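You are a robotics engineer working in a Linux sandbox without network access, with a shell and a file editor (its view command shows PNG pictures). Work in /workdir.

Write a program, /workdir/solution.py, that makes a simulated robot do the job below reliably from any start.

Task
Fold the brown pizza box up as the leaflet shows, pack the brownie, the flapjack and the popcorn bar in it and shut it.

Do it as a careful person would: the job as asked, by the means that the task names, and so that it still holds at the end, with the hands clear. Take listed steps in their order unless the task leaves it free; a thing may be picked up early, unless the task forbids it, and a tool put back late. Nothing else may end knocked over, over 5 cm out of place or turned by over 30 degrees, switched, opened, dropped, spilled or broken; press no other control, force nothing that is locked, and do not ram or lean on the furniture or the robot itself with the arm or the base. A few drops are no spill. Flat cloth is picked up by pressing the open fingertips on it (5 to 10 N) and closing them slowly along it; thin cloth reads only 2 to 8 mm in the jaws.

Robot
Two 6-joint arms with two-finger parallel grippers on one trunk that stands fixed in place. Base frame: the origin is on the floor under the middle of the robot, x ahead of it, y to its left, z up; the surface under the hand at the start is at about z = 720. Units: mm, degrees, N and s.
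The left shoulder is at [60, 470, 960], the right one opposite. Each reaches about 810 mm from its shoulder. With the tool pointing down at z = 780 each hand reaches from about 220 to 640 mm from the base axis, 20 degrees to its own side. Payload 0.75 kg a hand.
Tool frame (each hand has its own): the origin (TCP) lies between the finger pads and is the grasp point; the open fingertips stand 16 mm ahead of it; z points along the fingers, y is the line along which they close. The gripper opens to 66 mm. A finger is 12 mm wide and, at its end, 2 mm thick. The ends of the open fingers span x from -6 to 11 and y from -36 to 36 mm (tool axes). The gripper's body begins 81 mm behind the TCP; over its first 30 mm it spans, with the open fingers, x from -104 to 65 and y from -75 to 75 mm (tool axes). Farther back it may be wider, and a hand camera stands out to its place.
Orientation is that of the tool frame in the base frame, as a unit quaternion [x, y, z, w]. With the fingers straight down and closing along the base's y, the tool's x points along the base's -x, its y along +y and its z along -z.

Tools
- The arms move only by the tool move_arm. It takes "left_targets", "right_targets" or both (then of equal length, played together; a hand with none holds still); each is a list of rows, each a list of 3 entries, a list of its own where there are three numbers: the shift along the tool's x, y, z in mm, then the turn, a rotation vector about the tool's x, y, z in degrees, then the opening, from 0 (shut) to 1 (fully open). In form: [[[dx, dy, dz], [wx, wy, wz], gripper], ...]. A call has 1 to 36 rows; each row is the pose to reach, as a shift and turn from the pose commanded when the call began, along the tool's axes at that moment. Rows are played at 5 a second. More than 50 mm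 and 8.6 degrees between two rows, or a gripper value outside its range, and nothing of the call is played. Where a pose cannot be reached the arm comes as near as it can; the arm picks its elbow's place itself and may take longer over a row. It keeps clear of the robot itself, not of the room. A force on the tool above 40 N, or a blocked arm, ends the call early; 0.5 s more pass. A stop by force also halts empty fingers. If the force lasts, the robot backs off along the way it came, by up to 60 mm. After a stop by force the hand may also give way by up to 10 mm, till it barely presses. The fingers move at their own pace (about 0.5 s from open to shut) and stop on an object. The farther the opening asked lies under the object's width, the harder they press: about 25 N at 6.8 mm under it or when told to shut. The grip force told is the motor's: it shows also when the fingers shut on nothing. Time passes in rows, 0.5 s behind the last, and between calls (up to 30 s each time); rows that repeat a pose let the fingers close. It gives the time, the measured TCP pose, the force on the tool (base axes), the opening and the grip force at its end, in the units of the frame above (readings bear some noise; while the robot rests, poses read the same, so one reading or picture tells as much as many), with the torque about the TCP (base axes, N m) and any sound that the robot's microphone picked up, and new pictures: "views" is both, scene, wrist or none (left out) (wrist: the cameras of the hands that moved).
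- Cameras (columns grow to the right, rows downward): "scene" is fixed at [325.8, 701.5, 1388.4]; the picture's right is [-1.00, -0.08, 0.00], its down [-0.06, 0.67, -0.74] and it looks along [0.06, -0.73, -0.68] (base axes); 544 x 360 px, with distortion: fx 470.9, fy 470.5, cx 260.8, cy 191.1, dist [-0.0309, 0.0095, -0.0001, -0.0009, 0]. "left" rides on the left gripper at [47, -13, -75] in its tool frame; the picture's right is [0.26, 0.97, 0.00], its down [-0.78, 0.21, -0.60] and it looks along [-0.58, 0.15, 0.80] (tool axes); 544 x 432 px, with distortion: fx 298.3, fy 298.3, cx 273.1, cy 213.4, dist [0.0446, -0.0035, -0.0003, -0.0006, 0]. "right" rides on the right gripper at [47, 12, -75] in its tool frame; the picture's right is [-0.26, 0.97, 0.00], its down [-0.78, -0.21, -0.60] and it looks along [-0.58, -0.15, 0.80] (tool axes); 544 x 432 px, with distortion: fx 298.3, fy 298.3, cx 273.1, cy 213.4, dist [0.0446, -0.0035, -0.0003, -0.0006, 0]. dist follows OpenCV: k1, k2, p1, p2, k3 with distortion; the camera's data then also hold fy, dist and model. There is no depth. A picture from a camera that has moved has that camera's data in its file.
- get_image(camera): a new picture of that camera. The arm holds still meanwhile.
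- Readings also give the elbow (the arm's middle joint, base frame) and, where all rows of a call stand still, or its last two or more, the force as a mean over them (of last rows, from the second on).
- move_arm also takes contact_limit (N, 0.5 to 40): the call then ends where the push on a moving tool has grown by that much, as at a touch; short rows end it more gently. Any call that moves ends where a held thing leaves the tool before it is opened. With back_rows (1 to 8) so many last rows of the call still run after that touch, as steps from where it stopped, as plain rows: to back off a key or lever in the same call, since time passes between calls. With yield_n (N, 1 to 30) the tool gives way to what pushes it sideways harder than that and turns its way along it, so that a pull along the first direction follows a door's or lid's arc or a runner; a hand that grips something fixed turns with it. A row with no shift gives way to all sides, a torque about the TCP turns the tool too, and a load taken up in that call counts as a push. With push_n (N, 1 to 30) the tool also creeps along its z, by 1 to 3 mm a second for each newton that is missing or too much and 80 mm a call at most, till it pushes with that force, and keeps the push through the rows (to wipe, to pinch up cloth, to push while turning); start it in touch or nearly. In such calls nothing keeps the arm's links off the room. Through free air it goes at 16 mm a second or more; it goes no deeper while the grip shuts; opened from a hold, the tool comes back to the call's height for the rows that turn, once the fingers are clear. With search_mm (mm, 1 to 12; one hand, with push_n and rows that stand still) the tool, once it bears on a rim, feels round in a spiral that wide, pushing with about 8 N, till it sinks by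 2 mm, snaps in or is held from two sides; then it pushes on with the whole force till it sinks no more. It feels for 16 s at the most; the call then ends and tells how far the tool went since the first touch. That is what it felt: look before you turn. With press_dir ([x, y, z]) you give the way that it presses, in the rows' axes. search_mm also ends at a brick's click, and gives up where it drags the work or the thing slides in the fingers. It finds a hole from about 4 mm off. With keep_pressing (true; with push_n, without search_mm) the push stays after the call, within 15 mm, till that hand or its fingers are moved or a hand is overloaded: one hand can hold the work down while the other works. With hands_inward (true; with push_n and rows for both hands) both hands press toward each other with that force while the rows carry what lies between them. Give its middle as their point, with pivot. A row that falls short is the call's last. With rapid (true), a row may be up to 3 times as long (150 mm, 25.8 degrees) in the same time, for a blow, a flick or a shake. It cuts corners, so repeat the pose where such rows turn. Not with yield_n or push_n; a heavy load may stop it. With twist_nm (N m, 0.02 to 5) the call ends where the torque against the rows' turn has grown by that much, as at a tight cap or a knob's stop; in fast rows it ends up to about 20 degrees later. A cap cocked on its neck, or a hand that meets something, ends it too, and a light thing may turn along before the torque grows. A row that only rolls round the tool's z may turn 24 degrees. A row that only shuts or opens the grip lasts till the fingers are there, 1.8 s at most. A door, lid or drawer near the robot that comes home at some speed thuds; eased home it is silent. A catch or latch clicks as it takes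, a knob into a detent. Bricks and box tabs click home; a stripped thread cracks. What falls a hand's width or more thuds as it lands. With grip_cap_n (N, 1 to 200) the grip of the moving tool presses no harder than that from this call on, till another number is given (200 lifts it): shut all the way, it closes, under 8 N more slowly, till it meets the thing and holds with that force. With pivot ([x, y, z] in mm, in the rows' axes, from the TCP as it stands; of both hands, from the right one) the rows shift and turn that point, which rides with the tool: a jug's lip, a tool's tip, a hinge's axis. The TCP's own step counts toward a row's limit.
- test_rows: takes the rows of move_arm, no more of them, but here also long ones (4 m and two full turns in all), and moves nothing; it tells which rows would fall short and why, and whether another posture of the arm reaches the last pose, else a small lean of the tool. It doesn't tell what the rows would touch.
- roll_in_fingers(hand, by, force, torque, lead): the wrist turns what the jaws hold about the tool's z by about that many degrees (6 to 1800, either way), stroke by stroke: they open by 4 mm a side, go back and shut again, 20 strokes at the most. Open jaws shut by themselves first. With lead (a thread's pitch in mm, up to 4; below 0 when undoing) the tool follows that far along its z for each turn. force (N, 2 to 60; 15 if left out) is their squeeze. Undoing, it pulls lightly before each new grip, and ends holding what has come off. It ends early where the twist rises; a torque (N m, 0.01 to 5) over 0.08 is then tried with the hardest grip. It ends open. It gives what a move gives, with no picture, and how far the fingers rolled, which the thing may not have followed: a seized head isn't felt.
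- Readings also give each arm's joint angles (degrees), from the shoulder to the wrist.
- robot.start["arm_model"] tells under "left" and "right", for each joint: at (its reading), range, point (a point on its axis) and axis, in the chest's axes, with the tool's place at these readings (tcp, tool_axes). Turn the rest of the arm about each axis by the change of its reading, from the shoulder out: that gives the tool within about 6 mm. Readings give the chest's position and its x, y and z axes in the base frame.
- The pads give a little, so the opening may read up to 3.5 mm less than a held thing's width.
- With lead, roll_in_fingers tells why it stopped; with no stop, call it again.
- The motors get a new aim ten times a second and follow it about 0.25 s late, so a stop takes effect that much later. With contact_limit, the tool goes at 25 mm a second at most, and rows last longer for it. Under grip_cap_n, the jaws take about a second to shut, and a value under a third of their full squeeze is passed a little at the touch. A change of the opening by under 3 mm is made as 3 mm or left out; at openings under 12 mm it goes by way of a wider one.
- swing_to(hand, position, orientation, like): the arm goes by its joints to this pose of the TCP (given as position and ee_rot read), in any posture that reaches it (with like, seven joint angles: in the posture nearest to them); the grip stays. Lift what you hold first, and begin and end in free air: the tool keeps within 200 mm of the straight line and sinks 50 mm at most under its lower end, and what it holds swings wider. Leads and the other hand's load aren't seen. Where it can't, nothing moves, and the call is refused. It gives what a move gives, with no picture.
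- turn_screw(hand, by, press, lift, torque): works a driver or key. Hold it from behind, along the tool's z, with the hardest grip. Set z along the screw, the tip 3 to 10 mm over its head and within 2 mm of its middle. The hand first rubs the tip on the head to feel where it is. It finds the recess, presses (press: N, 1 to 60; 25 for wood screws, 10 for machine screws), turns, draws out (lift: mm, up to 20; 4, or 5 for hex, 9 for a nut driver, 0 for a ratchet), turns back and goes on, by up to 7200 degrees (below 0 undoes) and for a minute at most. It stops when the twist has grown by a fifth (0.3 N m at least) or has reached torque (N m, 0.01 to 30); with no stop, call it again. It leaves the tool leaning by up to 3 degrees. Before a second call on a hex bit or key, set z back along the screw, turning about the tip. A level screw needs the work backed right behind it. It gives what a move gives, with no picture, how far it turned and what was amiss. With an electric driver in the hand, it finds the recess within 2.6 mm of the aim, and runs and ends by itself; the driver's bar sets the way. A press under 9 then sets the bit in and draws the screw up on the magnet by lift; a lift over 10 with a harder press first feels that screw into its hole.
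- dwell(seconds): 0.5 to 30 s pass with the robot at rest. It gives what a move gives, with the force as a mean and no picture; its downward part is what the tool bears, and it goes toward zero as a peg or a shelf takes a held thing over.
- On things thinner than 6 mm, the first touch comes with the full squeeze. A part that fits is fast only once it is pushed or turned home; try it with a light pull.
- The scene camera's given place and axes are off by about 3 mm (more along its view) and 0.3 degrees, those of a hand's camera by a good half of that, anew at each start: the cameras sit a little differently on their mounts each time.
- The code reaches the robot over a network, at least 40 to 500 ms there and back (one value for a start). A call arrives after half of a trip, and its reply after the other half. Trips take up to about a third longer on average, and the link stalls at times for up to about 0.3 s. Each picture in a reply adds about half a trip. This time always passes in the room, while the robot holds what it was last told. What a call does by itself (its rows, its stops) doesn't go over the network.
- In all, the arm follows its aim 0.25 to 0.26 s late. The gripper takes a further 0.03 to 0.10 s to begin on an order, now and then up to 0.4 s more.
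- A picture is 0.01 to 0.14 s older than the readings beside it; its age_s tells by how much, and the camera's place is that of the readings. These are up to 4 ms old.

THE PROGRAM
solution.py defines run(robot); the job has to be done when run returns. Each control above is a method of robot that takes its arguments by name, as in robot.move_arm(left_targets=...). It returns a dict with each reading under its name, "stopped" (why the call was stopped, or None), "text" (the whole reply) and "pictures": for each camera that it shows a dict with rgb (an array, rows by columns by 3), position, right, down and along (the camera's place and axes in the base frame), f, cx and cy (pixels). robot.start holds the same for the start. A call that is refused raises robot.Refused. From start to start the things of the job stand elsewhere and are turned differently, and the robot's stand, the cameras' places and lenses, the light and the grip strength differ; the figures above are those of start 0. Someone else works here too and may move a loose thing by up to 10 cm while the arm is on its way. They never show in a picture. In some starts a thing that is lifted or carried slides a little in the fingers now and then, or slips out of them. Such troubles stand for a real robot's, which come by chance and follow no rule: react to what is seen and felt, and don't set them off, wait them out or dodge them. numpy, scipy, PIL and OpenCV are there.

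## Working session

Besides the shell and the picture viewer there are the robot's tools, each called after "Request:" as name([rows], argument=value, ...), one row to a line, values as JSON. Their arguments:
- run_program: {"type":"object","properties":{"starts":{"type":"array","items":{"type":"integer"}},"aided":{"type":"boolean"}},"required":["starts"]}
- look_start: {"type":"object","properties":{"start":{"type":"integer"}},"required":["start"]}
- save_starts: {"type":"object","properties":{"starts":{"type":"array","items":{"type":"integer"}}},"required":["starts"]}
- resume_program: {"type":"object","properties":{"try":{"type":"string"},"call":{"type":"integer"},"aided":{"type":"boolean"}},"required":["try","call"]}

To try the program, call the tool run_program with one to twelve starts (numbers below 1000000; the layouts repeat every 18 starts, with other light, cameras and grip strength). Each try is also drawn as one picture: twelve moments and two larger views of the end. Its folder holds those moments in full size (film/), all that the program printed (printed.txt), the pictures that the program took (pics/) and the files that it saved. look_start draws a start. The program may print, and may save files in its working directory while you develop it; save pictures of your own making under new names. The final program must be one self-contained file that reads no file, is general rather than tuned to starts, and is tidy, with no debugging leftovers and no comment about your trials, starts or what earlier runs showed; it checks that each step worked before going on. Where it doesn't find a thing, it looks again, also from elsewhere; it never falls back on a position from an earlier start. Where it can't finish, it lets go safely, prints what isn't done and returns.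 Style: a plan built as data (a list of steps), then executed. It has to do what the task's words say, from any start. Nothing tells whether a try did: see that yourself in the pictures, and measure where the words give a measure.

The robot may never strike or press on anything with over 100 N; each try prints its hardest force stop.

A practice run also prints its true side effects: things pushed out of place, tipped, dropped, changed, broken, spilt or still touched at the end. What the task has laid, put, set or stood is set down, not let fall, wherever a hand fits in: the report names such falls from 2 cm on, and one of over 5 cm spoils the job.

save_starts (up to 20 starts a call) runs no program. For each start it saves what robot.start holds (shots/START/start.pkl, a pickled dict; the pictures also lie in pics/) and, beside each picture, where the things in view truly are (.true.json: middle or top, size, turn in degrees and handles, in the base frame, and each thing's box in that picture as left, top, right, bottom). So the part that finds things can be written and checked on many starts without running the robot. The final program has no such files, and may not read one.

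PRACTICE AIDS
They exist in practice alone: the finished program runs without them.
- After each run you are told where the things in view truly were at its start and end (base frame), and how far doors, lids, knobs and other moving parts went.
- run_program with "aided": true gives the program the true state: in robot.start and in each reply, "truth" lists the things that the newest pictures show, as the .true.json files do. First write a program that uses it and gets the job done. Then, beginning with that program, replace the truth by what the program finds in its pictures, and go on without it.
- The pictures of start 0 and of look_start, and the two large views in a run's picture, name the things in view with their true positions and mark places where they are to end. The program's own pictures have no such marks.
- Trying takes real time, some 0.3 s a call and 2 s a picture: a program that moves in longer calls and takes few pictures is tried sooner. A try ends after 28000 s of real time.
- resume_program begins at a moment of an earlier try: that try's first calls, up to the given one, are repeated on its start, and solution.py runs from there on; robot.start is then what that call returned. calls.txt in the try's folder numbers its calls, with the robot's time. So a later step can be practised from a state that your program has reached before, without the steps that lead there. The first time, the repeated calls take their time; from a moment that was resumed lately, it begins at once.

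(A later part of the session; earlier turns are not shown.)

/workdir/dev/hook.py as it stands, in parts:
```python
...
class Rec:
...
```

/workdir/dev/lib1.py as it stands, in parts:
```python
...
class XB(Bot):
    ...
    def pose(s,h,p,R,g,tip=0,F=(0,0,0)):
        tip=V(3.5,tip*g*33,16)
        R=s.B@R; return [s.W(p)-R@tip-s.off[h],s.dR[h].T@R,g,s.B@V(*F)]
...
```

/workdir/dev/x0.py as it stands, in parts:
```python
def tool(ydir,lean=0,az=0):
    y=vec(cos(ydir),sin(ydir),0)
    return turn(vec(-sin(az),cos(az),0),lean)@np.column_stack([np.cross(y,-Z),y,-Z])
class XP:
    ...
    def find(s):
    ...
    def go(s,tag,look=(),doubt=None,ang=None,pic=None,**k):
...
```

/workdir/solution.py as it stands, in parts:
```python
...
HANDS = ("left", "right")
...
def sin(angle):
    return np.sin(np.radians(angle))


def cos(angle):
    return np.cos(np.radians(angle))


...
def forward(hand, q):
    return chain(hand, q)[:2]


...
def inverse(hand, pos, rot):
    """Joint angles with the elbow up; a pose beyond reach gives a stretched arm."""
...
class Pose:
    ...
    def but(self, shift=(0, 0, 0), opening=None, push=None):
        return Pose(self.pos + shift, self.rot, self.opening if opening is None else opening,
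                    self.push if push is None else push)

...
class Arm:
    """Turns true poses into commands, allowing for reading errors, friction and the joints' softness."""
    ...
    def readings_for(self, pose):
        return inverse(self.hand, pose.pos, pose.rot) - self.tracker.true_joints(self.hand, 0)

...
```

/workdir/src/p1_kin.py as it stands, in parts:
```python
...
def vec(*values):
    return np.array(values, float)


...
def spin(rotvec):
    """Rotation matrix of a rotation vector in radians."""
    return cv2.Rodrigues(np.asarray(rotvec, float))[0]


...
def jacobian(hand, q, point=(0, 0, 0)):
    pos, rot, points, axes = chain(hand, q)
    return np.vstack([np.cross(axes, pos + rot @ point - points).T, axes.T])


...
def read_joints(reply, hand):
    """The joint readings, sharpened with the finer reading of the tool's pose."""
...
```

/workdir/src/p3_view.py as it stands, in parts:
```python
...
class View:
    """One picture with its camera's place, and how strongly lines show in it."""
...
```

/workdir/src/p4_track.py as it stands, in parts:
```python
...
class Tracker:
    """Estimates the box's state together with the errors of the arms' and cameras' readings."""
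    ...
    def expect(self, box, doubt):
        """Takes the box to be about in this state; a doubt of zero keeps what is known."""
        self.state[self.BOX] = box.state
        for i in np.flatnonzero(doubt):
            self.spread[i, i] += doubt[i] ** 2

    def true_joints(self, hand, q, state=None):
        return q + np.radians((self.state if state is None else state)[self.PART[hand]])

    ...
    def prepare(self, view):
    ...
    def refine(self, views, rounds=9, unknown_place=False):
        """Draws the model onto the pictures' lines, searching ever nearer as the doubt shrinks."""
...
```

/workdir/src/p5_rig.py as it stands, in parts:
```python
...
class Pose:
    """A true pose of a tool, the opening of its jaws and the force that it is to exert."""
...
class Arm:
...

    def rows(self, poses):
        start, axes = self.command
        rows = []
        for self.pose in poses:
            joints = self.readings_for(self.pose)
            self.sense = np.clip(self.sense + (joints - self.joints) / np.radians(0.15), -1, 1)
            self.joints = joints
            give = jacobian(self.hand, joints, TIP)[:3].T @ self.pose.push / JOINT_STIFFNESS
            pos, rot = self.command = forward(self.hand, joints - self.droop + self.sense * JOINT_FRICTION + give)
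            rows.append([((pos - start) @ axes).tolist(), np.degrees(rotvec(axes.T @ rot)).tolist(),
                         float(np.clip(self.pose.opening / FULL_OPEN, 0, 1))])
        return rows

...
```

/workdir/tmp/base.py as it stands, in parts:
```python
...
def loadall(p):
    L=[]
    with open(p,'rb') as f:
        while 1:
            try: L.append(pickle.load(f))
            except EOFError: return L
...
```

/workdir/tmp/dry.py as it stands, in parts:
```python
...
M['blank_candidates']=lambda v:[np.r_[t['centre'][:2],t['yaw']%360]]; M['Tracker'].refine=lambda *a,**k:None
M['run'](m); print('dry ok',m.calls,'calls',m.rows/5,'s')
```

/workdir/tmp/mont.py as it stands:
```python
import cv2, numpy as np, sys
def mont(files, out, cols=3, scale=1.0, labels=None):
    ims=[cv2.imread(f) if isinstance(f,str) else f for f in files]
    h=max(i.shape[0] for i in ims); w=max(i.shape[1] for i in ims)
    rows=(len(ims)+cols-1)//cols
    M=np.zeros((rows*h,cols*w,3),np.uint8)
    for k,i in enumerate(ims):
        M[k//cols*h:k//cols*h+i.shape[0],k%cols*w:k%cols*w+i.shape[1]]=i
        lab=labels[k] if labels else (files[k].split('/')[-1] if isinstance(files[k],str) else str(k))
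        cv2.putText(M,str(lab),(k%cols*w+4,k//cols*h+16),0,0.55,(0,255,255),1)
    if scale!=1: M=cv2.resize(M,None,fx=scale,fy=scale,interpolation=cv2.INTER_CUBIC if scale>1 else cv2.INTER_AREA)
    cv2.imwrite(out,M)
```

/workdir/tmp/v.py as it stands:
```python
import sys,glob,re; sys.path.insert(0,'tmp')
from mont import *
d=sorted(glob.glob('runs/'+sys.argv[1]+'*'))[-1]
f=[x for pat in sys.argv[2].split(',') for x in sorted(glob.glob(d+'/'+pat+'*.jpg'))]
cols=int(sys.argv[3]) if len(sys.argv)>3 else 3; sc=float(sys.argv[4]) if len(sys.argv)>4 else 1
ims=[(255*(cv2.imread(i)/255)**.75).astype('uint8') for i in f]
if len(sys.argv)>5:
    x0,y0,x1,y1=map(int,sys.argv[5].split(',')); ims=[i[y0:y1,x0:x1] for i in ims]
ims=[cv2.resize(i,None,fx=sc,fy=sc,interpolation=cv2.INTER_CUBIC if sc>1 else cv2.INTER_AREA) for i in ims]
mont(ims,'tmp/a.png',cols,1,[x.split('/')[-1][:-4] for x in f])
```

```bash
cd /workdir && tail -n +14 $(ls -d runs/* | tail -1)/log.txt
```

```text
8 t19 above mov l11: e[ 0.9 -1.6 -0.8] F[1. 2. 3.] g66.0/0.0 r11: e[ 2.2  1.2 -0.5] F[2. 1. 3.] g66.0/0.1  TRUE [369.0, -119.0, 721.0] 195.0 t0  
      EST [ 369.4 -117.9  195.1]  sup 0.87
9 t22 down mov r9: e[-0.1 -1.7 -0.5] F[ 5.  3. 16.] g65.7/0.1  TRUE [369.0, -119.0, 721.0] 195.0 t0  
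      EST [ 369.4 -117.6  195.1]  sup 0.74
10 t25 pinch mov r7: e[-2.2 -1.9 -0.7] F[-1. -1. 12.] g60.3/6.4  TRUE [369.0, -119.0, 721.0] 195.0 t0  
11 t26 a5 mov r3: e[ 0.3 -1.4 -0.5] F[ 9.  4. 17.] g60.0/5.3  TRUE [369.0, -119.0, 721.0] 195.0 t0 NS=7 
12 t28 a15 mov r5: e[-4.6 -1.2 -2.4] F[ 2.  1. 10.] g43.8/0.2  TRUE [367.0, -120.0, 721.0] 195.0 t0  
13 t30 a25 mov r5: e[-3.   0.3 -7.9] F[5. 2. 5.] g20.7/0.0  TRUE [358.0, -122.0, 721.0] 196.0 t0  
14 t31 a35 mov r5: e[ -1.9  -0.2 -11.8] F[7. 3. 4.] g0.0/0.1  TRUE [358.0, -123.0, 721.0] 196.0 t0  
15 t33 open mov r5: e[ 1.6 -2.3  0.4] F[ 9.  4. 17.] g63.0/0.0  TRUE [368.0, -117.0, 721.0] 196.0 t0  
16 t36 up mov r14: e[-1.7  1.3 -3.9] F[16.  4.  2.] g65.7/0.1  TRUE [370.0, -116.0, 721.0] 196.0 t0  
17 t0 up get  TRUE [370.0, -116.0, 721.0] 196.0 t0  
      EST [ 369.7 -115.5  195.4]  sup 0.90
18 t39 above mov l7: e[-2.  -1.1 -1.5] F[  1. -12.   4.] g0.0/19.7 r7: e[ 1.9 -2.8 -1.5] F[17.  4.  3.] g65.7/0.0  TRUE [370.0, -116.0, 721.0] 196.0 t0  
      EST [ 369.6 -115.4  195.4]  sup 0.87
19 t42 down mov l11: e[-0.2  0.9  2.1] F[-1. -0. 17.] g0.0/19.0 r11: e[ 0.3 -1.5  1.5] F[-7. -3.  8.] g65.1/0.1  TRUE [371.0, -117.0, 721.0] 196.0 t0  
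20 t49 pinch mov r7: e[-1.9  1.4 -1.4] F[5. 2. 3.] g42.9/2.5  TRUE [369.0, -118.0, 721.0] 195.0 t0  
21 t51 z5 mov r4: e[ 1.2  2.5 -1.6] F[-17.  -4.  -5.] g42.0/0.1  TRUE [369.0, -119.0, 721.0] 194.0 t0 FS=1 
22 t53 z12 mov r5: e[ 3.2  1.2 -1.5] F[-9. -2. -4.] g15.0/0.1  TRUE [369.0, -119.0, 721.0] 194.0 t0 FS=1 
23 t55 z25 mov r7: e[ 3.1  1.  -4. ] F[-13.  -3.  -5.] g0.3/0.0  TRUE [369.0, -119.0, 721.0] 194.0 t0 FS=1 
24 t56 rel mov r4: e[ 1.2 -0.5  0.7] F[17.  4.  2.] g66.0/0.0  TRUE [369.0, -119.0, 721.0] 194.0 t0 FS=1 
```

```bash
cd /workdir && python3 tmp/v.py 009 'right_010,right_011,right_012,right_019,right_020,right_021' 3 1.4 100,40,480,300
```

```text
(no output)
```

View /workdir/tmp/a.png

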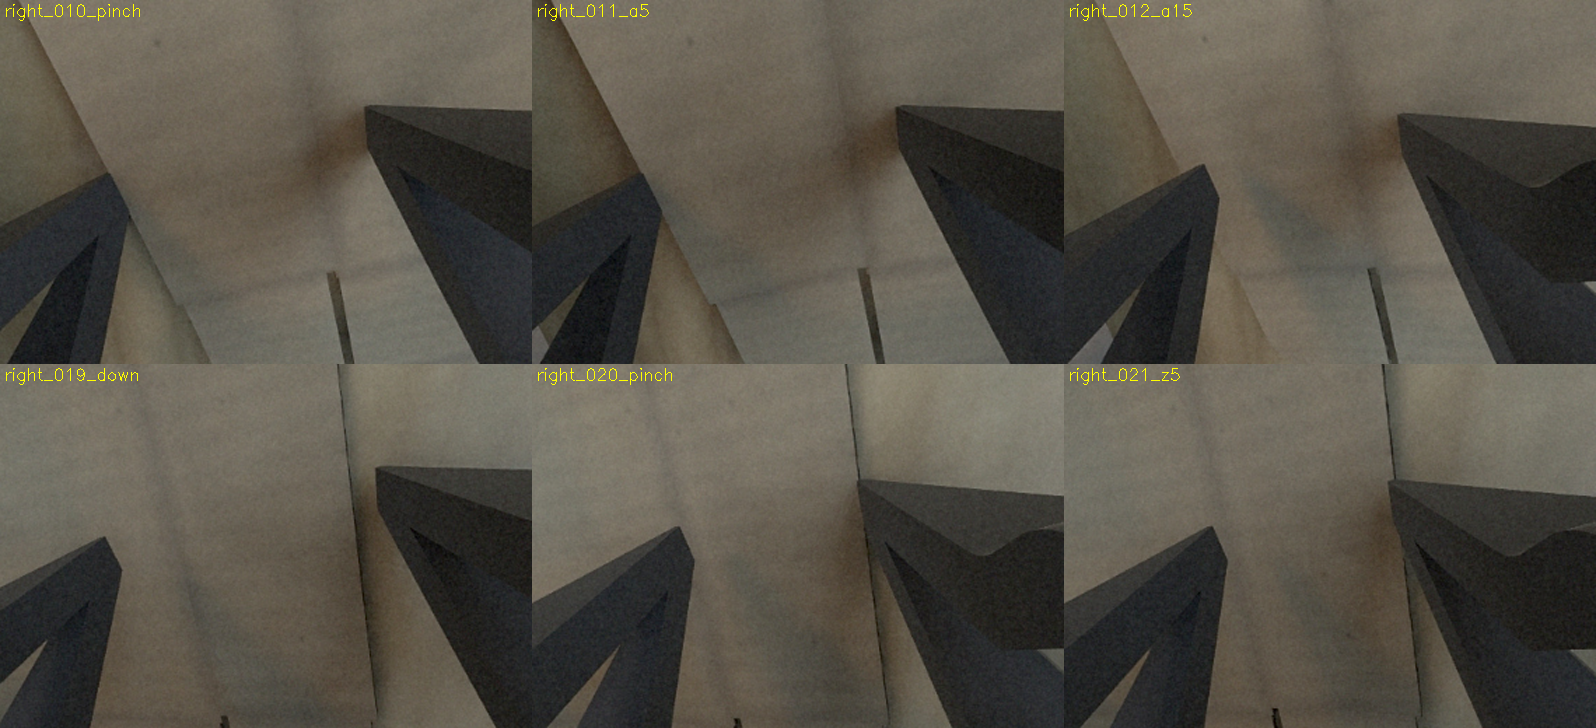

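```bash
cd /workdir && cat > dev/e4.py <<'E'
def run(robot):
    b=XP(robot); b.find(); v=30
    RL=tool(180,38,-75)
    def P(z,a,g,gc,f,u=76): return b.P((u,v,z),tool(180,1.9-a,0),g,1,(0,0,-f),gc)
    b.go('above',right=[P(100,0,66,66,0)],left=[b.P((30,-160,170),tool(240,15,-75),66)],free=True,look=HANDS)
    for top in (15,50):
        b.go('above',right=[P(15,0,66,66,0)],free=True,look=['right'],doubt=[3,3,1])
        b.go('down',right=[P(3,0,66,66,0),P(3,0,66,66,24)],pace=6,hold=2)
        b.go('pinch',right=[P(3,0,60,0,24,74)],hold=5,pic='wrist',grip_cap_n=11)
        b.go(f'a{top}',right=[P(3,a,60,0,24,74-.4*min(a,30)) for a in range(5,top+1,5)],pace=6,pic='both')
        u=74-.4*min(top,30)
        b.go('open',right=[P(3,top,66,66,20,u+2)],hold=3,pic='wrist')
        b.go('up',right=[P(70,top,66,66,0,u),P(80,0,66,66,0)],free=True,look=['right'],doubt=[10,10,3])
    b.go('wait',right=[P(80,0,66,66,0)],hold=30,pic='wrist')
    b.go('down',right=[P(3,0,66,66,0,70),P(3,5,66,66,15,70)],pace=10,hold=2,pic='wrist')
    b.go('close',right=[P(3,5,g,g,15,70+(66-g)*.22) for g in(55,45,35,25,15,3)],pace=4,hold=2,pic='wrist',grip_cap_n=200)
    b.go('open',right=[b.rig.arms['right'].pose.but(opening=66,push=(0,0,0),shift=(0,0,5))],hold=3)
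    b.go('up',right=[P(80,0,66,66,0,60)],free=True,pic='both')
    b.go('wait',right=[P(80,0,66,66,0,60)],hold=30,pic='wrist')
E
cat src/p[1-5]*.py dev/hook.py dev/x0.py dev/e4.py > solution.py && python3 tmp/dry.py 0 2>&1 | tail -4; tail -1 /tmp/dry/log.txt
```

```text
dry ok 22 calls 43.6 s
24 t0 wait mov r31: e[0.1 0.1 0.3] F[0. 0. 1.] g66.0/0.1  TRUE [369.0, -119.0, 721.0] 195.0 t0  
```

Request:
run_program(starts=[0], aided=true)

```text
start 0: the program ran to its end; ended at 69 s after 25 calls; force stops 0; side effects: none; picture: runs/010_start0/film.png
truly, at the start (base frame, mm): brown pizza box middle [369.0, -119.0, 721.0], turned -165.0 degrees; brownie middle [451.0, 268.0, 736.0], turned -119.0 degrees; brown pizza box inside top [370.0, -121.0, 723.0], turned -165.0 degrees; flapjack middle [511.0, 232.0, 736.0], turned -123.0 degrees; popcorn bar middle [571.0, 196.0, 736.0], turned -120.0 degrees; brown pizza box front wall middle [339.0, -7.0, 721.0], turned to -0.0 degrees (shut 90.0, open 0.0); brown pizza box wall top middle [331.0, 20.0, 721.0], turned to -0.0 degrees (shut 90.0, open 0.0); brown pizza box right side middle [262.0, -149.0, 721.0], turned to 0.0 degrees (shut 90.0, open 0.0); brown pizza box right front ear middle [231.0, -35.0, 721.0], turned to -0.0 degrees (shut 90.0, open 0.0); brown pizza box inner wall middle [324.0, 46.0, 721.0], turned to 0.0 degrees (shut 90.0, open 0.0); brown pizza box left side middle [477.0, -90.0, 721.0], turned to 0.0 degrees (shut 90.0, open 0.0); brown pizza box left front ear middle [445.0, 23.0, 721.0], turned to -0.0 degrees (shut 90.0, open 0.0); brown pizza box back wall middle [400.0, -231.0, 721.0], turned to -0.0 degrees (shut 90.0, open 0.0); brown pizza box right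 back ear middle [293.0, -260.0, 721.0], turned to 0.0 degrees (shut 90.0, open 0.0); brown pizza box left back ear middle [507.0, -202.0, 721.0], turned to 0.0 degrees (shut 90.0, open 0.0); small baking tray middle [511.0, 232.0, 723.0], turned -121.0 degrees
truly, at the end (base frame, mm): brown pizza box middle [401.0, -116.0, 721.0], turned -169.0 degrees; brownie middle [451.0, 268.0, 736.0], turned -119.0 degrees; brown pizza box inside top [401.0, -118.0, 723.0], turned -169.0 degrees; flapjack middle [511.0, 232.0, 736.0], turned -123.0 degrees; popcorn bar middle [571.0, 196.0, 736.0], turned -120.0 degrees; brown pizza box right side middle [295.0, -138.0, 733.0], turned to 28.3 degrees (shut 90.0, open 0.0); brown pizza box right back ear middle [318.0, -251.0, 733.0], turned to 0.1 degrees (shut 90.0, open 0.0); brown pizza box back wall middle [424.0, -230.0, 722.0], turned to 0.2 degrees (shut 90.0, open 0.0); brown pizza box right front ear middle [272.0, -22.0, 733.0], turned to 0.8 degrees (shut 90.0, open 0.0); brown pizza box inner wall middle [367.0, 52.0, 722.0], turned to -0.2 degrees (shut 90.0, open 0.0); brown pizza box wall top middle [372.0, 25.0, 722.0], turned to -0.3 degrees (shut 90.0, open 0.0); brown pizza box front wall middle [378.0, -2.0, 722.0], turned to 0.6 degrees (shut 90.0, open 0.0); brown pizza box right lid wing middle [347.0, -362.0, 722.0], turned to 0.9 degrees (shut 90.0, open 0.0); brown pizza box lid middle [446.0, -339.0, 722.0], turned to -0.3 degrees (shut 90.0, open 0.0); brown pizza box left side middle [510.0, -94.0, 722.0], turned to 0.0 degrees (shut 90.0, open 0.0); brown pizza box left back ear middle [533.0, -208.0, 722.0], turned to 0.4 degrees (shut 90.0, open 0.0)
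truly, parts that move: brown pizza box front wall turns from 90 (shut) to 0 (open) degrees: -0 at the start, -2.1 to 0.7 on the way, 0.6 at the end; brown pizza box wall top turns from 90 (shut) to 0 (open) degrees: -0 at the start, -0.4 to -0 on the way, -0.3 at the end; brown pizza box right side turns from 90 (shut) to 0 (open) degrees: 0 at the start, 0 to 58.4 on the way, 28.3 at the end; brown pizza box right front ear turns from 90 (shut) to 0 (open) degrees: -0 at the start, -0 to 1.1 on the way, 0.8 at the end; brown pizza box inner wall turns from 90 (shut) to 0 (open) degrees: 0 at the start, -0.2 to 0 on the way, -0.2 at the end; brown pizza box left side turns from 90 (shut) to 0 (open) degrees: 0 at the start, 0 to 0.1 on the way, 0 at the end; brown pizza box left front ear turns from 90 (shut) to 0 (open) degrees: -0 at the start, -0 to 0.3 on the way, 0.2 at the end; brown pizza box back wall turns from 90 (shut) to 0 (open) degrees: -0 at the start, -2.1 to 0.3 on the way, 0.2 at the end
```

```bash
cd /workdir && tail -n +14 $(ls -d runs/* | tail -1)/log.txt
```

```text
8 t18 above mov r4: e[2.2 0.9 0.9] F[-1. -0.  3.] g66.0/0.1  TRUE [369.0, -119.0, 721.0] 195.0 t0  
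      EST [ 368.1 -119.9  195.4]  sup 0.75
9 t21 down mov r10: e[ 2.4  0.7 -0.2] F[ 3.  1. 23.] g65.4/0.0   
10 t23 pinch mov r6: e[3.1 0.3 0. ] F[10.  6. 23.] g56.4/9.9  TRUE [369.0, -119.0, 721.0] 195.0 t0  
11 t25 a15 mov r7: e[ 6.  -0.5 -0.8] F[13.  9. 25.] g54.9/8.8  TRUE [371.0, -117.0, 721.0] 195.0 t0 NS=17 
12 t27 open mov r4: e[ 1.6 -1.9 -0.2] F[-3. -2. 10.] g64.8/0.1  TRUE [375.0, -115.0, 721.0] 195.0 t0 NS=2 
13 t29 up mov r8: e[-1.3 -1.9  0.2] F[-6. -4. -3.] g66.0/0.1  TRUE [375.0, -115.0, 721.0] 195.0 t0 NS=2 
      EST [ 374.3 -115.2  195.2] NS=3 sup 0.86
14 t31 above mov r4: e[ 0.2 -0.5 -0.4] F[4. 3. 2.] g66.0/0.1  TRUE [375.0, -115.0, 721.0] 195.0 t0 NS=2 
      EST [ 374.  -115.6  195.2] NS=3 sup 0.77
15 t34 down mov r10: e[-0.9 -0.9 -0.5] F[ 3.  1. 17.] g66.0/0.1   
16 t36 pinch mov r6: e[ 1.7 -0.9 -0.2] F[ 6.  2. 21.] g60.6/9.5  TRUE [374.0, -115.0, 721.0] 195.0 t0 NS=3 
17 t40 a50 mov r21: e[ 5.3 -4.9 -3.6] F[16.  6. 27.] g49.2/3.4  TRUE [385.0, -111.0, 721.0] 194.0 t0 NS=58 
18 t42 open mov r4: e[-2.8 -7.9 -1.7] F[-8. -5. 12.] g63.9/0.0  TRUE [391.0, -111.0, 721.0] 193.0 t0 NS=28 
19 t46 up mov r14: e[ 0.6  1.3 -0.7] F[-7. -5. -5.] g66.0/0.1  TRUE [346.0, -134.0, 863.0] 191.0 t58 NS=28 front=-2 back=-2 
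      EST [ 378.2 -114.6  194.6] front=-2 back=-1 NS=28 sup 0.19
20 t53 wait mov r31: e[ 0.  -0.8 -0.5] F[5. 3. 0.] g66.0/0.0  TRUE [347.0, -131.0, 865.0] 190.0 t60 NS=28 front=-2 back=-2 
21 t56 down mov r14: e[-0.   0.2 -0.2] F[ 6.  4. 14.] g65.4/0.0  TRUE [392.0, -125.0, 721.0] 190.0 t0 NS=28 NFE=1 NW=1 
22 t59 close mov r8: e[ 7.9 -2.8  4.4] F[16.  6. 27.] g35.4/24.9  TRUE [398.0, -116.0, 721.0] 192.0 t0 NS=34 NFE=1 front=1 NW=1 
23 t61 open mov r7: e[-1.3 -0.4  1.2] F[ 3.  2. -4.] g65.7/0.1   
24 t62 up mov r4: e[ 0.   1.7 -0.1] F[-5. -3. -4.] g65.7/0.1  TRUE [401.0, -116.0, 721.0] 191.0 t0 NS=28 NFE=1 NW=1 
25 t69 wait mov r31: e[1.3 0.3 0.7] F[-3. -1. -3.] g65.7/0.0  TRUE [401.0, -116.0, 721.0] 191.0 t0 NS=28 NFE=1 NW=1 
```

```bash
cd /workdir && python3 tmp/v.py 010 'right_017,right_018,right_019,right_020,right_022,scene_017' 3 1
```

```text
(no output)
```

View /workdir/tmp/a.png

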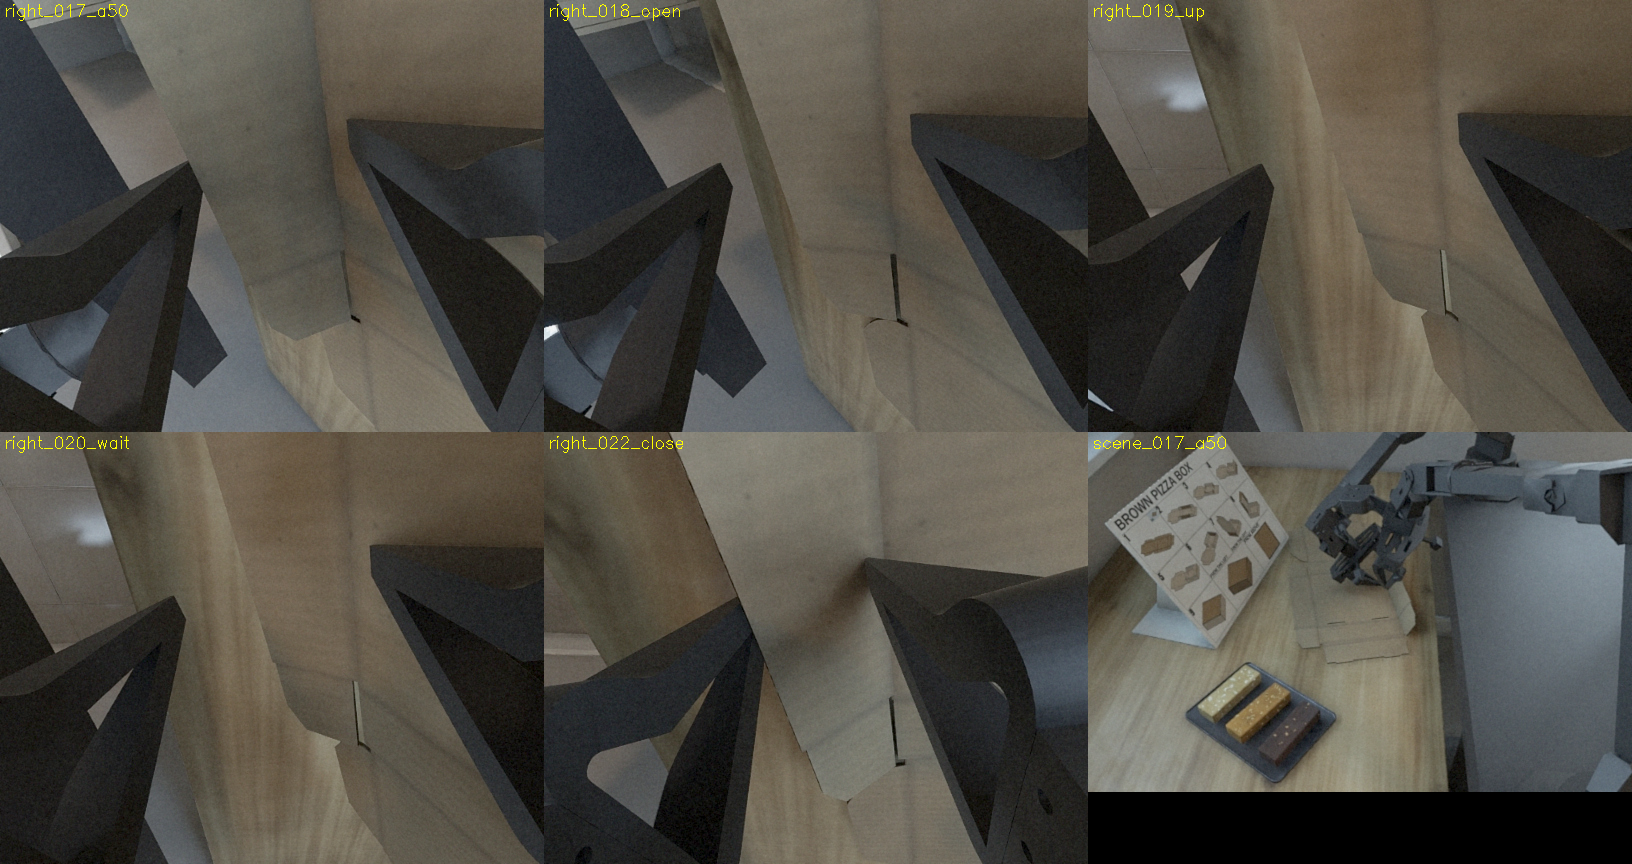

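```bash
cd /workdir
cat > dev/e4.py <<'E'
def run(robot):
    b=XP(robot); b.find(); v=40
    RL=tool(180,38,-75); RR=tool(180,25,130)
    L=lambda *p,F=(0,0,0): b.P(p,RL,0,0,F)
    R=lambda *p,F=(0,0,0),gc=None: b.P(p,RR,66,1,F,gc)
    def P(z,a,g,gc,f,u=76): return b.P((-u,v,z),tool(180,1.9-a,180),g,-1,(0,0,-f),gc)
    b.go('above',right=[P(100,0,66,66,0)],left=[b.P((30,-160,170),tool(240,15,-75),66)],free=True,look=HANDS)
    top=35
    b.go('above',right=[P(15,0,66,66,0)],left=[b.P((30,-130,110),RL,66)],free=True,look=HANDS)
    b.go('down',right=[P(3,0,66,66,0),P(3,0,66,66,17)],pace=6,hold=2)
    b.go('pinch',right=[P(3,0,60,0,17,74)],hold=5,pic='wrist',grip_cap_n=9)
    b.go(f'a{top}',right=[P(3,a,60,0,17-a/5,74-.4*min(a,30)) for a in range(5,top+1,5)],pace=6,pic='wrist')
    u=74-.4*min(top,30)
    b.go('open',right=[P(3,top,66,66,0,u+2)],hold=3,pic='wrist')
    b.go('up',right=[P(60,30,66,66,0),P(80,20,66,66,0),R(-145,v,80)],free=True,look=HANDS,doubt=[10,10,2])
    if b.rec.ang['far side']<8: return
    b.go('above',right=[R(-148,v,80),R(-148,v,20)],left=[L(30,-80,100),L(45,-10,25)],free=True,look=['right'],grip_cap_n=200)
    b.go('down',right=[R(-148,v,4)],left=[L(45,-10,3),L(45,-10,3,F=(0,0,-15))],pace=6,hold=2)
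    def arc(a,r): return R(-86.5-r*cos(a)-1.4*sin(a),v,r*sin(a)+1.4-1.4*cos(a))
    b.go('a75',right=[R(-130,v,4),R(-125,v,10),R(-118,v,18)]+[arc(a,36) for a in(45,60,75)],pace=6,hold=2,pic='wrist')
    b.go('rel',right=[R(-140,v,30)],pace=10,hold=2,pic='wrist')
    b.go('a100',right=[R(-110,v,25)]+[arc(a,33) for a in(75,90,100)],pace=6,hold=2,pic='wrist')
    b.go('rel',right=[R(-130,v,30)],pace=10,hold=2,pic='wrist')
    b.go('a100',right=[R(-110,v,25)]+[arc(a,33) for a in(75,90,100)],pace=6,hold=30,pic='wrist')
    b.go('rel',right=[R(-130,v,30)],pace=10,hold=2,pic='wrist')
    b.go('a125',right=[R(-100,v,25)]+[arc(a,33) for a in(90,105,125)],pace=6,hold=2,pic='wrist')
    b.go('rel',right=[R(-125,v,30)],pace=10,hold=2,pic='wrist')
    b.go('a155',right=[R(-100,v,25)]+[arc(a,33) for a in(90,105,120,135,155)],pace=6,hold=2,pic='both')
    b.go('rel',right=[arc(120,33),R(-125,v,30)],pace=10,hold=2,pic='both')
    b.go('wait',right=[R(-125,v,30)],hold=70,pic='wrist')
E
cat src/p[1-5]*.py dev/hook.py dev/x0.py dev/e4.py > solution.py && python3 tmp/dry.py 0 2>&1 | tail -4
```

```text
    ~~~~~~~~~~^^^^^^^^^^^
  File "solution.py", line 680, in move
    raise Trouble(f"the {hand} arm does not reach")
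Trouble: the right arm does not reach
```

Request:
run_program(starts=[0], aided=true)

```text
start 0: the program crashed; ended at 23 s after 10 calls; force stops 0; side effects: bake box is still touched; bake box left side is still touched; picture: runs/011_start0/film.png
truly, at the start (base frame, mm): brown pizza box middle [369.0, -119.0, 721.0], turned -165.0 degrees; brownie middle [451.0, 268.0, 736.0], turned -119.0 degrees; brown pizza box inside top [370.0, -121.0, 723.0], turned -165.0 degrees; flapjack middle [511.0, 232.0, 736.0], turned -123.0 degrees; popcorn bar middle [571.0, 196.0, 736.0], turned -120.0 degrees; brown pizza box front wall middle [339.0, -7.0, 721.0], turned to -0.0 degrees (shut 90.0, open 0.0); brown pizza box wall top middle [331.0, 20.0, 721.0], turned to -0.0 degrees (shut 90.0, open 0.0); brown pizza box right side middle [262.0, -149.0, 721.0], turned to 0.0 degrees (shut 90.0, open 0.0); brown pizza box right front ear middle [231.0, -35.0, 721.0], turned to -0.0 degrees (shut 90.0, open 0.0); brown pizza box inner wall middle [324.0, 46.0, 721.0], turned to 0.0 degrees (shut 90.0, open 0.0); brown pizza box left side middle [477.0, -90.0, 721.0], turned to 0.0 degrees (shut 90.0, open 0.0); brown pizza box left front ear middle [445.0, 23.0, 721.0], turned to -0.0 degrees (shut 90.0, open 0.0); brown pizza box back wall middle [400.0, -231.0, 721.0], turned to -0.0 degrees (shut 90.0, open 0.0); brown pizza box right back ear middle [293.0, -260.0, 721.0], turned to 0.0 degrees (shut 90.0, open 0.0); brown pizza box left back ear middle [507.0, -202.0, 721.0], turned to 0.0 degrees (shut 90.0, open 0.0); small baking tray middle [511.0, 232.0, 723.0], turned -121.0 degrees
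truly, at the end (base frame, mm): brown pizza box middle [369.0, -119.0, 721.0], turned -165.0 degrees; brownie middle [451.0, 268.0, 736.0], turned -119.0 degrees; brown pizza box inside top [370.0, -121.0, 723.0], turned -165.0 degrees; flapjack middle [511.0, 232.0, 736.0], turned -123.0 degrees; popcorn bar middle [571.0, 196.0, 736.0], turned -120.0 degrees; brown pizza box left side middle [477.0, -90.0, 722.0], turned to 0.3 degrees (shut 90.0, open 0.0); brown pizza box left back ear middle [507.0, -202.0, 722.0], turned to 0.1 degrees (shut 90.0, open 0.0); brown pizza box wall top middle [332.0, 20.0, 722.0], turned to -0.0 degrees (shut 90.0, open 0.0); brown pizza box front wall middle [339.0, -7.0, 722.0], turned to 0.0 degrees (shut 90.0, open 0.0); brown pizza box back wall middle [400.0, -231.0, 722.0], turned to 0.1 degrees (shut 90.0, open 0.0); brown pizza box inner wall middle [324.0, 46.0, 722.0], turned to -0.0 degrees (shut 90.0, open 0.0); brown pizza box right front ear middle [231.0, -35.0, 722.0], turned to -0.0 degrees (shut 90.0, open 0.0); brown pizza box left front ear middle [446.0, 23.0, 722.0], turned to -0.0 degrees (shut 90.0, open 0.0); brown pizza box left lid wing middle [528.0, -315.0, 722.0], turned to 0.0 degrees (shut 90.0, open 0.0); brown pizza box right side middle [262.0, -148.0, 722.0], turned to -0.0 degrees (shut 90.0, open 0.0); leaflet middle [692.0, -143.0, 853.0], turned -100.0 degrees
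truly, parts that move: brown pizza box front wall turns from 90 (shut) to 0 (open) degrees: -0 at the start, -0 to -0 on the way, 0 at the end; brown pizza box wall top turns from 90 (shut) to 0 (open) degrees: -0 at the start, -0 to -0 on the way, -0 at the end; brown pizza box right side turns from 90 (shut) to 0 (open) degrees: 0 at the start, 0 to 0 on the way, -0 at the end; brown pizza box right front ear turns from 90 (shut) to 0 (open) degrees: -0 at the start, -0 to -0 on the way, -0 at the end; brown pizza box inner wall turns from 90 (shut) to 0 (open) degrees: 0 at the start, 0 to 0 on the way, -0 at the end; brown pizza box left side turns from 90 (shut) to 0 (open) degrees: 0 at the start, 0 to 0.3 on the way, 0.3 at the end; brown pizza box left front ear turns from 90 (shut) to 0 (open) degrees: -0 at the start, -0 to -0 on the way, -0 at the end; brown pizza box back wall turns from 90 (shut) to 0 (open) degrees: -0 at the start, -0 to 0.1 on the way, 0.1 at the end
Traceback (most recent call last):
  File "solution.py", line 778, in run
    b.go(f'a{top}',right=[P(3,a,60,0,17-a/5,74-.4*min(a,30)) for a in range(5,top+1,5)],pace=6,pic='wrist')
    ~~~~^^^^^^^^^^^^^^^^^^^^^^^^^^^^^^^^^^^^^^^^^^^^^^^^^^^^^^^^^^^^^^^^^^^^^^^^^^^^^^^^^^^^^^^^^^^^^^^^^^^
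  File "solution.py", line 761, in go
    s.rig.move(paths,**k)
    ~~~~~~~~~~^^^^^^^^^^^
  File "solution.py", line 680, in move
    raise Trouble(f"the {hand} arm does not reach")
<run_path>.Trouble: the right arm does not reach
```

```bash
cd /workdir && tail -n +14 $(ls -d runs/* | tail -1)/log.txt
```

```text
8 t18 above mov l11: e[-0.5 -1.6 -0.2] F[-0.  2.  3.] g66.0/0.1 r11: e[ 1.7  2.1 -2.1] F[8. 3. 3.] g66.0/0.0  TRUE [369.0, -119.0, 721.0] 195.0 t0  
      EST [ 368.  -119.2  195.1]  sup 0.88
9 t22 down mov r9: e[-1.7  0.5 -0. ] F[ 6.  4. 14.] g65.7/0.1   
10 t23 pinch mov r6: e[-2.1  0.6  0.1] F[-12.  -3.   6.] g56.4/7.6  TRUE [369.0, -119.0, 721.0] 195.0 t0  
```

```bash
cd /workdir && sed -i 's/return b.P((-u,v,z),tool(180,1.9-a,180),g,-1/return b.P((-u,v,z),turn(Y,a-1.9)@tool(180,8,-90),g,-1/; s/b.find(); v=40/b.find(); v=60/' dev/e4.py && cat src/p[1-5]*.py dev/hook.py dev/x0.py dev/e4.py > solution.py && python3 tmp/dry.py 0 2>&1 | tail -4; sed "s/^    if b.rec.ang.*//" -i dev/e4.py;  cat src/p[1-5]*.py dev/hook.py dev/x0.py dev/e4.py > solution.py && python3 tmp/dry.py 0 2>&1 | tail -4
```

```text
    ~~~~~~~~~~^^^^^^^^^^^
  File "solution.py", line 680, in move
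    raise Trouble(f"the {hand} arm does not reach")
Trouble: the right arm does not reach
    ~~~~~~~~~~^^^^^^^^^^^
  File "solution.py", line 680, in move
    raise Trouble(f"the {hand} arm does not reach")
Trouble: the right arm does not reach
```

```bash
cd /workdir && cat >> dev/hook.py <<'E'
_reaches=Arm.reaches
def reaches_logged(self,pose):
    ok=_reaches(self,pose)
    if not ok: Arm.last_miss=(Rec.tag,self.hand,np.degrees(self.readings_for(pose)))
    return ok
Arm.reaches=reaches_logged
E
sed -i "s/^M\['run'\](m); /try: M['run'](m)\nexcept M['Trouble'] as e: print('TROUBLE',e,getattr(M['Arm'],'last_miss',''))\n/" tmp/dry.py
cat src/p[1-5]*.py dev/hook.py dev/x0.py dev/e4.py > solution.py && python3 tmp/dry.py 0 2>&1 | tail -4
```

```text
TROUBLE the right arm does not reach ('a35', 'right', array([ 47.1,  39.6, 101.8, -61.7,  27.4, 178. ]))
dry ok 7 calls 10.8 s
```

```bash
cd /workdir && sed -i 's/tool(180,8,-90)/tool(180,18,-90)/; s/top=35/top=35/' dev/e4.py && cat src/p[1-5]*.py dev/hook.py dev/x0.py dev/e4.py > solution.py && python3 tmp/dry.py 0 2>&1 | tail -4
```

```text
TROUBLE the right arm does not reach ('a35', 'right', array([ 50.8,  43.5,  95. , -57.9,  40.9, 176.3]))
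dry ok 7 calls 10.8 s
```

```bash
cd /workdir && sed -i 's/tool(180,18,-90),g,-1/tool(0,8,-90),g,1/; s/RR=tool(180,25,130)/RR=tool(0,25,130)/; s/b.P(p,RR,66,1,F,gc)/b.P(p,RR,66,-1,F,gc)/; s/b.P((30,-130,110),RL,66)/b.P((30,-190,110),RL,66)/; s/b.P((30,-160,170)/b.P((30,-220,170)/; s/L(45,-10,/L(45,-50,/g' dev/e4.py && cat src/p[1-5]*.py dev/hook.py dev/x0.py dev/e4.py > solution.py && python3 tmp/dry.py 0 2>&1 | tail -4
```

```text
TROUBLE the right arm does not reach ('above', 'right', array([ 41.4,  37. ,  78.4,   0.4,  66.4, 175.6]))
dry ok 3 calls 4.0 s
```

```bash
cd /workdir && python3 - <<'E'
s=open('src/p5_rig.py').read()
s=s.replace('''    def rows(self, poses):''','''    def swing(self, goal):
        """The way to the goal along which all joints turn evenly."""
        a, b = (inverse(self.hand, pose.pos, pose.rot) for pose in (self.pose, goal))
        shares = np.linspace(0, 1, int(np.degrees(abs(b - a).max()) / 12) + 2)[1:]
        return [Pose(*forward(self.hand, a + share * (b - a)), goal.opening) for share in shares]

    def rows(self, poses):''')
open('src/p5_rig.py','w').write(s)
s=open('dev/e4.py').read()
s=s.replace("right=[P(100,0,66,66,0)]","right=b.rig.arms['right'].swing(P(100,0,66,66,0))")
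open('dev/e4.py','w').write(s)
E
cat src/p[1-5]*.py dev/hook.py dev/x0.py dev/e4.py > solution.py && python3 tmp/dry.py 0 2>&1 | tail -4
```

```text
TROUBLE the left arm does not reach ('above', 'left', array([-61.7,  16.3, 120.4,  15.8,   7.7,  -7.9]))
dry ok 5 calls 11.8 s
```

```bash
cd /workdir && sed -i 's/b.P((30,-190,110),RL,66)/b.P((30,-190,110),tool(180,25,-75),66)/' dev/e4.py && cat src/p[1-5]*.py dev/hook.py dev/x0.py dev/e4.py > solution.py && python3 tmp/dry.py 0 2>&1 | tail -4
```

```text
dry ok 26 calls 69.2 s
```

Request:
run_program(starts=[0], aided=true)

```text
start 0: the program crashed; ended at 42 s after 16 calls; force stops 0; side effects: none; picture: runs/012_start0/film.png
truly, at the start (base frame, mm): brown pizza box middle [369.0, -119.0, 721.0], turned -165.0 degrees; brownie middle [451.0, 268.0, 736.0], turned -119.0 degrees; brown pizza box inside top [370.0, -121.0, 723.0], turned -165.0 degrees; flapjack middle [511.0, 232.0, 736.0], turned -123.0 degrees; popcorn bar middle [571.0, 196.0, 736.0], turned -120.0 degrees; brown pizza box front wall middle [339.0, -7.0, 721.0], turned to -0.0 degrees (shut 90.0, open 0.0); brown pizza box wall top middle [331.0, 20.0, 721.0], turned to -0.0 degrees (shut 90.0, open 0.0); brown pizza box right side middle [262.0, -149.0, 721.0], turned to 0.0 degrees (shut 90.0, open 0.0); brown pizza box right front ear middle [231.0, -35.0, 721.0], turned to -0.0 degrees (shut 90.0, open 0.0); brown pizza box inner wall middle [324.0, 46.0, 721.0], turned to 0.0 degrees (shut 90.0, open 0.0); brown pizza box left side middle [477.0, -90.0, 721.0], turned to 0.0 degrees (shut 90.0, open 0.0); brown pizza box left front ear middle [445.0, 23.0, 721.0], turned to -0.0 degrees (shut 90.0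, open 0.0); brown pizza box back wall middle [400.0, -231.0, 721.0], turned to -0.0 degrees (shut 90.0, open 0.0); brown pizza box right back ear middle [293.0, -260.0, 721.0], turned to 0.0 degrees (shut 90.0, open 0.0); brown pizza box left back ear middle [507.0, -202.0, 721.0], turned to 0.0 degrees (shut 90.0, open 0.0); small baking tray middle [511.0, 232.0, 723.0], turned -121.0 degrees
truly, at the end (base frame, mm): brown pizza box middle [362.0, -121.0, 721.0], turned -165.0 degrees; brownie middle [451.0, 268.0, 736.0], turned -119.0 degrees; brown pizza box inside top [363.0, -123.0, 723.0], turned -165.0 degrees; flapjack middle [511.0, 232.0, 736.0], turned -123.0 degrees; popcorn bar middle [571.0, 196.0, 736.0], turned -120.0 degrees; brown pizza box left back ear middle [499.0, -205.0, 722.0], turned to 0.1 degrees (shut 90.0, open 0.0); brown pizza box left side middle [470.0, -93.0, 722.0], turned to 0.2 degrees (shut 90.0, open 0.0); brown pizza box front wall middle [332.0, -9.0, 722.0], turned to 0.2 degrees (shut 90.0, open 0.0); brown pizza box right side middle [255.0, -150.0, 722.0], turned to 0.0 degrees (shut 90.0, open 0.0); brown pizza box right front ear middle [225.0, -36.0, 722.0], turned to -0.0 degrees (shut 90.0, open 0.0); brown pizza box wall top middle [325.0, 18.0, 722.0], turned to 0.0 degrees (shut 90.0, open 0.0); brown pizza box inner wall middle [318.0, 45.0, 722.0], turned to 0.0 degrees (shut 90.0, open 0.0); brown pizza box back wall middle [392.0, -234.0, 722.0], turned to 0.0 degrees (shut 90.0, open 0.0); brown pizza box left lid wing middle [519.0, -318.0, 722.0], turned to 0.0 degrees (shut 90.0, open 0.0); brown pizza box left front ear middle [439.0, 21.0, 722.0], turned to -0.0 degrees (shut 90.0, open 0.0); brown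 pizza box right back ear middle [284.0, -261.0, 722.0], turned to 0.0 degrees (shut 90.0, open 0.0)
truly, parts that move: brown pizza box front wall turns from 90 (shut) to 0 (open) degrees: -0 at the start, -0 to 0.2 on the way, 0.2 at the end; brown pizza box wall top turns from 90 (shut) to 0 (open) degrees: -0 at the start, -0 to -0 on the way, 0 at the end; brown pizza box right side turns from 90 (shut) to 0 (open) degrees: 0 at the start, 0 to 0 on the way, 0 at the end; brown pizza box right front ear turns from 90 (shut) to 0 (open) degrees: -0 at the start, -0 to -0 on the way, -0 at the end; brown pizza box inner wall turns from 90 (shut) to 0 (open) degrees: 0 at the start, 0 to 0 on the way, 0 at the end; brown pizza box left side turns from 90 (shut) to 0 (open) degrees: 0 at the start, 0 to 0.5 on the way, 0.2 at the end; brown pizza box left front ear turns from 90 (shut) to 0 (open) degrees: -0 at the start, -0 to -0 on the way, -0 at the end; brown pizza box back wall turns from 90 (shut) to 0 (open) degrees: -0 at the start, -0 to 0.1 on the way, 0 at the end
Traceback (most recent call last):
  File "solution.py", line 796, in run
    b.go('down',right=[R(-148,v,4)],left=[L(45,-50,3),L(45,-50,3,F=(0,0,-15))],pace=6,hold=2)
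    ~~~~^^^^^^^^^^^^^^^^^^^^^^^^^^^^^^^^^^^^^^^^^^^^^^^^^^^^^^^^^^^^^^^^^^^^^^^^^^^^^^^^^^^^^
  File "solution.py", line 773, in go
    s.rig.move(paths,**k)
    ~~~~~~~~~~^^^^^^^^^^^
  File "solution.py", line 686, in move
    raise Trouble(f"the {hand} arm does not reach")
<run_path>.Trouble: the left arm does not reach
```

```bash
cd /workdir && tail -n +14 $(ls -d runs/* | tail -1)/log.txt
```

```text
      EST [ 368.  -117.9  194.6]  sup 0.80
9 t25 above mov l11: e[ 0.8 -2.2 -1.2] F[0. 0. 3.] g66.0/0.1 r11: e[-1.2  1.6  2.2] F[1. 3. 3.] g66.0/0.0  TRUE [369.0, -119.0, 721.0] 195.0 t0  
      EST [ 367.9 -118.4  194.8]  sup 0.85
10 t28 down mov r9: e[-0.3 -1.2  0.4] F[ 9.  4. 17.] g66.0/0.0   
11 t30 pinch mov r6: e[-2.4 -1.4  0.7] F[-13.  -4.   7.] g58.8/6.9  TRUE [371.0, -119.0, 721.0] 195.0 t0  
12 t34 a35 mov r15: e[ 5.1  1.5 -8.8] F[-6. -5. -4.] g0.0/7.9  TRUE [369.0, -121.0, 721.0] 195.0 t0  
13 t36 open mov r6: e[-1.9 -0.9  3.5] F[8. 4. 3.] g66.0/0.2  TRUE [362.0, -121.0, 721.0] 195.0 t0  
14 t39 up mov r12: e[ 0.1  0.3 -1.5] F[17.  3.  1.] g66.0/0.1  TRUE [362.0, -121.0, 721.0] 195.0 t0  
15 t0 up get  TRUE [362.0, -121.0, 721.0] 195.0 t0  
      EST [ 359.9 -120.   194.2]  sup 0.87
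16 t42 above mov l8: e[-0.4 -1.1  0.1] F[-1. -7.  5.] g0.0/18.5 r8: e[ 2.9  0.7 -2.6] F[13.  2.  4.] g66.0/0.1  TRUE [362.0, -121.0, 721.0] 195.0 t0  
      EST [ 359.9 -120.1  194.3]  sup 0.85
```

```bash
cd /workdir && cat >> tmp/base.py <<'E'
def rundir(n): return sorted(glob.glob(f'/workdir/runs/{n}*'))[-1]
def withpics(d,r):
    for c,p in r['pictures'].items(): p['rgb']=cv2.imread(glob.glob(f"{d}/{c}_{r['n']:03d}_*.jpg")[0])[...,::-1]
    return r
def tracker_at(r):
    t=Tracker(r['track'][2]); t.state=r['track'][0].copy(); t.spread=r['track'][1].astype(float); return t
E
cat > tmp/t1.py <<'E'
exec(open('tmp/base.py').read())
for run,ns in(('008',[9,10]),('009',[9,10,11]),('010',[9,10,11,15,16]),('011',[9,10]),('012',[10,11])):
    d=rundir(run); L=loadall(d+'/log.pkl')
    for n in ns:
        r=withpics(d,L[n]); t=tracker_at(r); h='right'; g=r[h+'_grip_width']
        p,R=forward(h,t.true_joints(h,read_joints(r,h)))
        f=lambda p,R:np.array([(p+R@vec(x,s*g/2,z))[2]-720 for s in(-1,1) for x,z in((-1.6,16.3),(8,16.9))])
        o=''
        if r['pictures']:
            v=t.prepare(View(h,r)); t.expect(t.box,[2,2,.5]+[0]*6+[5]); t.refine([v]); pl=t.play[h]; o=f"vis {f(p+pl[:3],spin(np.radians(pl[3:]))@R)} play {pl}"
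        print(run,n,r['tag'],g,f(p,R),o)
# joint stiffness
A=[];B=[]
for run in('008','009','010','012'):
    for r in loadall(rundir(run)+'/log.pkl'):
        if 'right' in r['want']:
            h='right';q=read_joints(r,h); qc=inverse(h,*r['want'][h][0]); J=jacobian(h,q); J[:3]/=1000
            A.append(q-qc); B.append(J.T@np.r_[r[h+'_wrist_force'],r[h+'_torque']])
A=np.array(A);B=np.array(B)
for j in range(6):
    c=np.polyfit(A[:,j],B[:,j],1); print(j,c,np.std(B[:,j]-np.polyval(c,A[:,j])).round(3),np.std(B[:,j]).round(2))
E
python3 tmp/t1.py
```

```text
008 9 down 62.1 [ 2.96  2.35  0.01 -0.6 ] vis [ 3.3   2.69  0.32 -0.29] play [ 0.08 -0.04  0.32  0.05  0.04 -0.07]
008 10 pinch 51.6 [2.96 2.39 0.88 0.31] vis [3.04 2.48 0.97 0.41] play [-0.05 -0.13  0.08  0.08  0.01  0.01]
009 9 down 65.7 [-0.13 -0.69  2.37  1.81] vis [-0.09 -0.65  2.43  1.86] play [ 0.11 -0.03  0.04  0.02 -0.01 -0.08]
009 10 pinch 60.3 [-0.4  -0.94  2.15  1.61] vis [-0.44 -0.97  2.12  1.59] play [ 0.24 -0.01 -0.04  0.05  0.01 -0.1 ]
009 11 a5 60.0 [5.5  4.88 2.25 1.63] vis [5.18 4.57 1.95 1.34] play [ 0.13  0.02 -0.3   0.02 -0.02 -0.06]
010 9 down 65.4 [ 0.53 -0.12  2.37  1.72] 
010 10 pinch 56.4 [1.21 0.49 2.29 1.56] vis [1.09 0.38 2.17 1.46] play [ 0.06 -0.06 -0.12  0.07  0.02  0.  ]
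010 11 a15 54.9 [15.43 14.81  2.2   1.59] vis [15.13 14.51  1.93  1.32] play [-0.16 -0.25 -0.28  0.03 -0.03 -0.07]
010 15 down 66.0 [-0.11 -0.71  2.3   1.71] 
010 16 pinch 60.6 [0.7  0.05 2.27 1.61] vis [ 0.64 -0.01  2.22  1.56] play [ 0.1  -0.06 -0.06 -0.   -0.01 -0.04]
011 9 down 65.7 [ 2.58  2.    0.55 -0.04] 
011 10 pinch 56.4 [2.55 1.99 1.14 0.58] vis [2.61 2.05 1.17 0.61] play [ 0.02 -0.05  0.04  0.    0.04 -0.02]
012 10 down 66.0 [0.21 0.96 2.37 3.12] 
012 11 pinch 58.8 [1.15 1.83 2.24 2.91] vis [1.32 2.   2.34 3.02] play [-0.17 -0.16  0.14  0.02 -0.05  0.01]
0 [75.39  0.16] 0.641 0.77
1 [131.97  -2.66] 2.166 3.01
2 [238.18  -1.38] 1.791 2.91
3 [31.26  0.  ] 0.244 0.29
4 [94.59  0.43] 1.885 2.05
5 [10.24  0.01] 0.066 0.09
```

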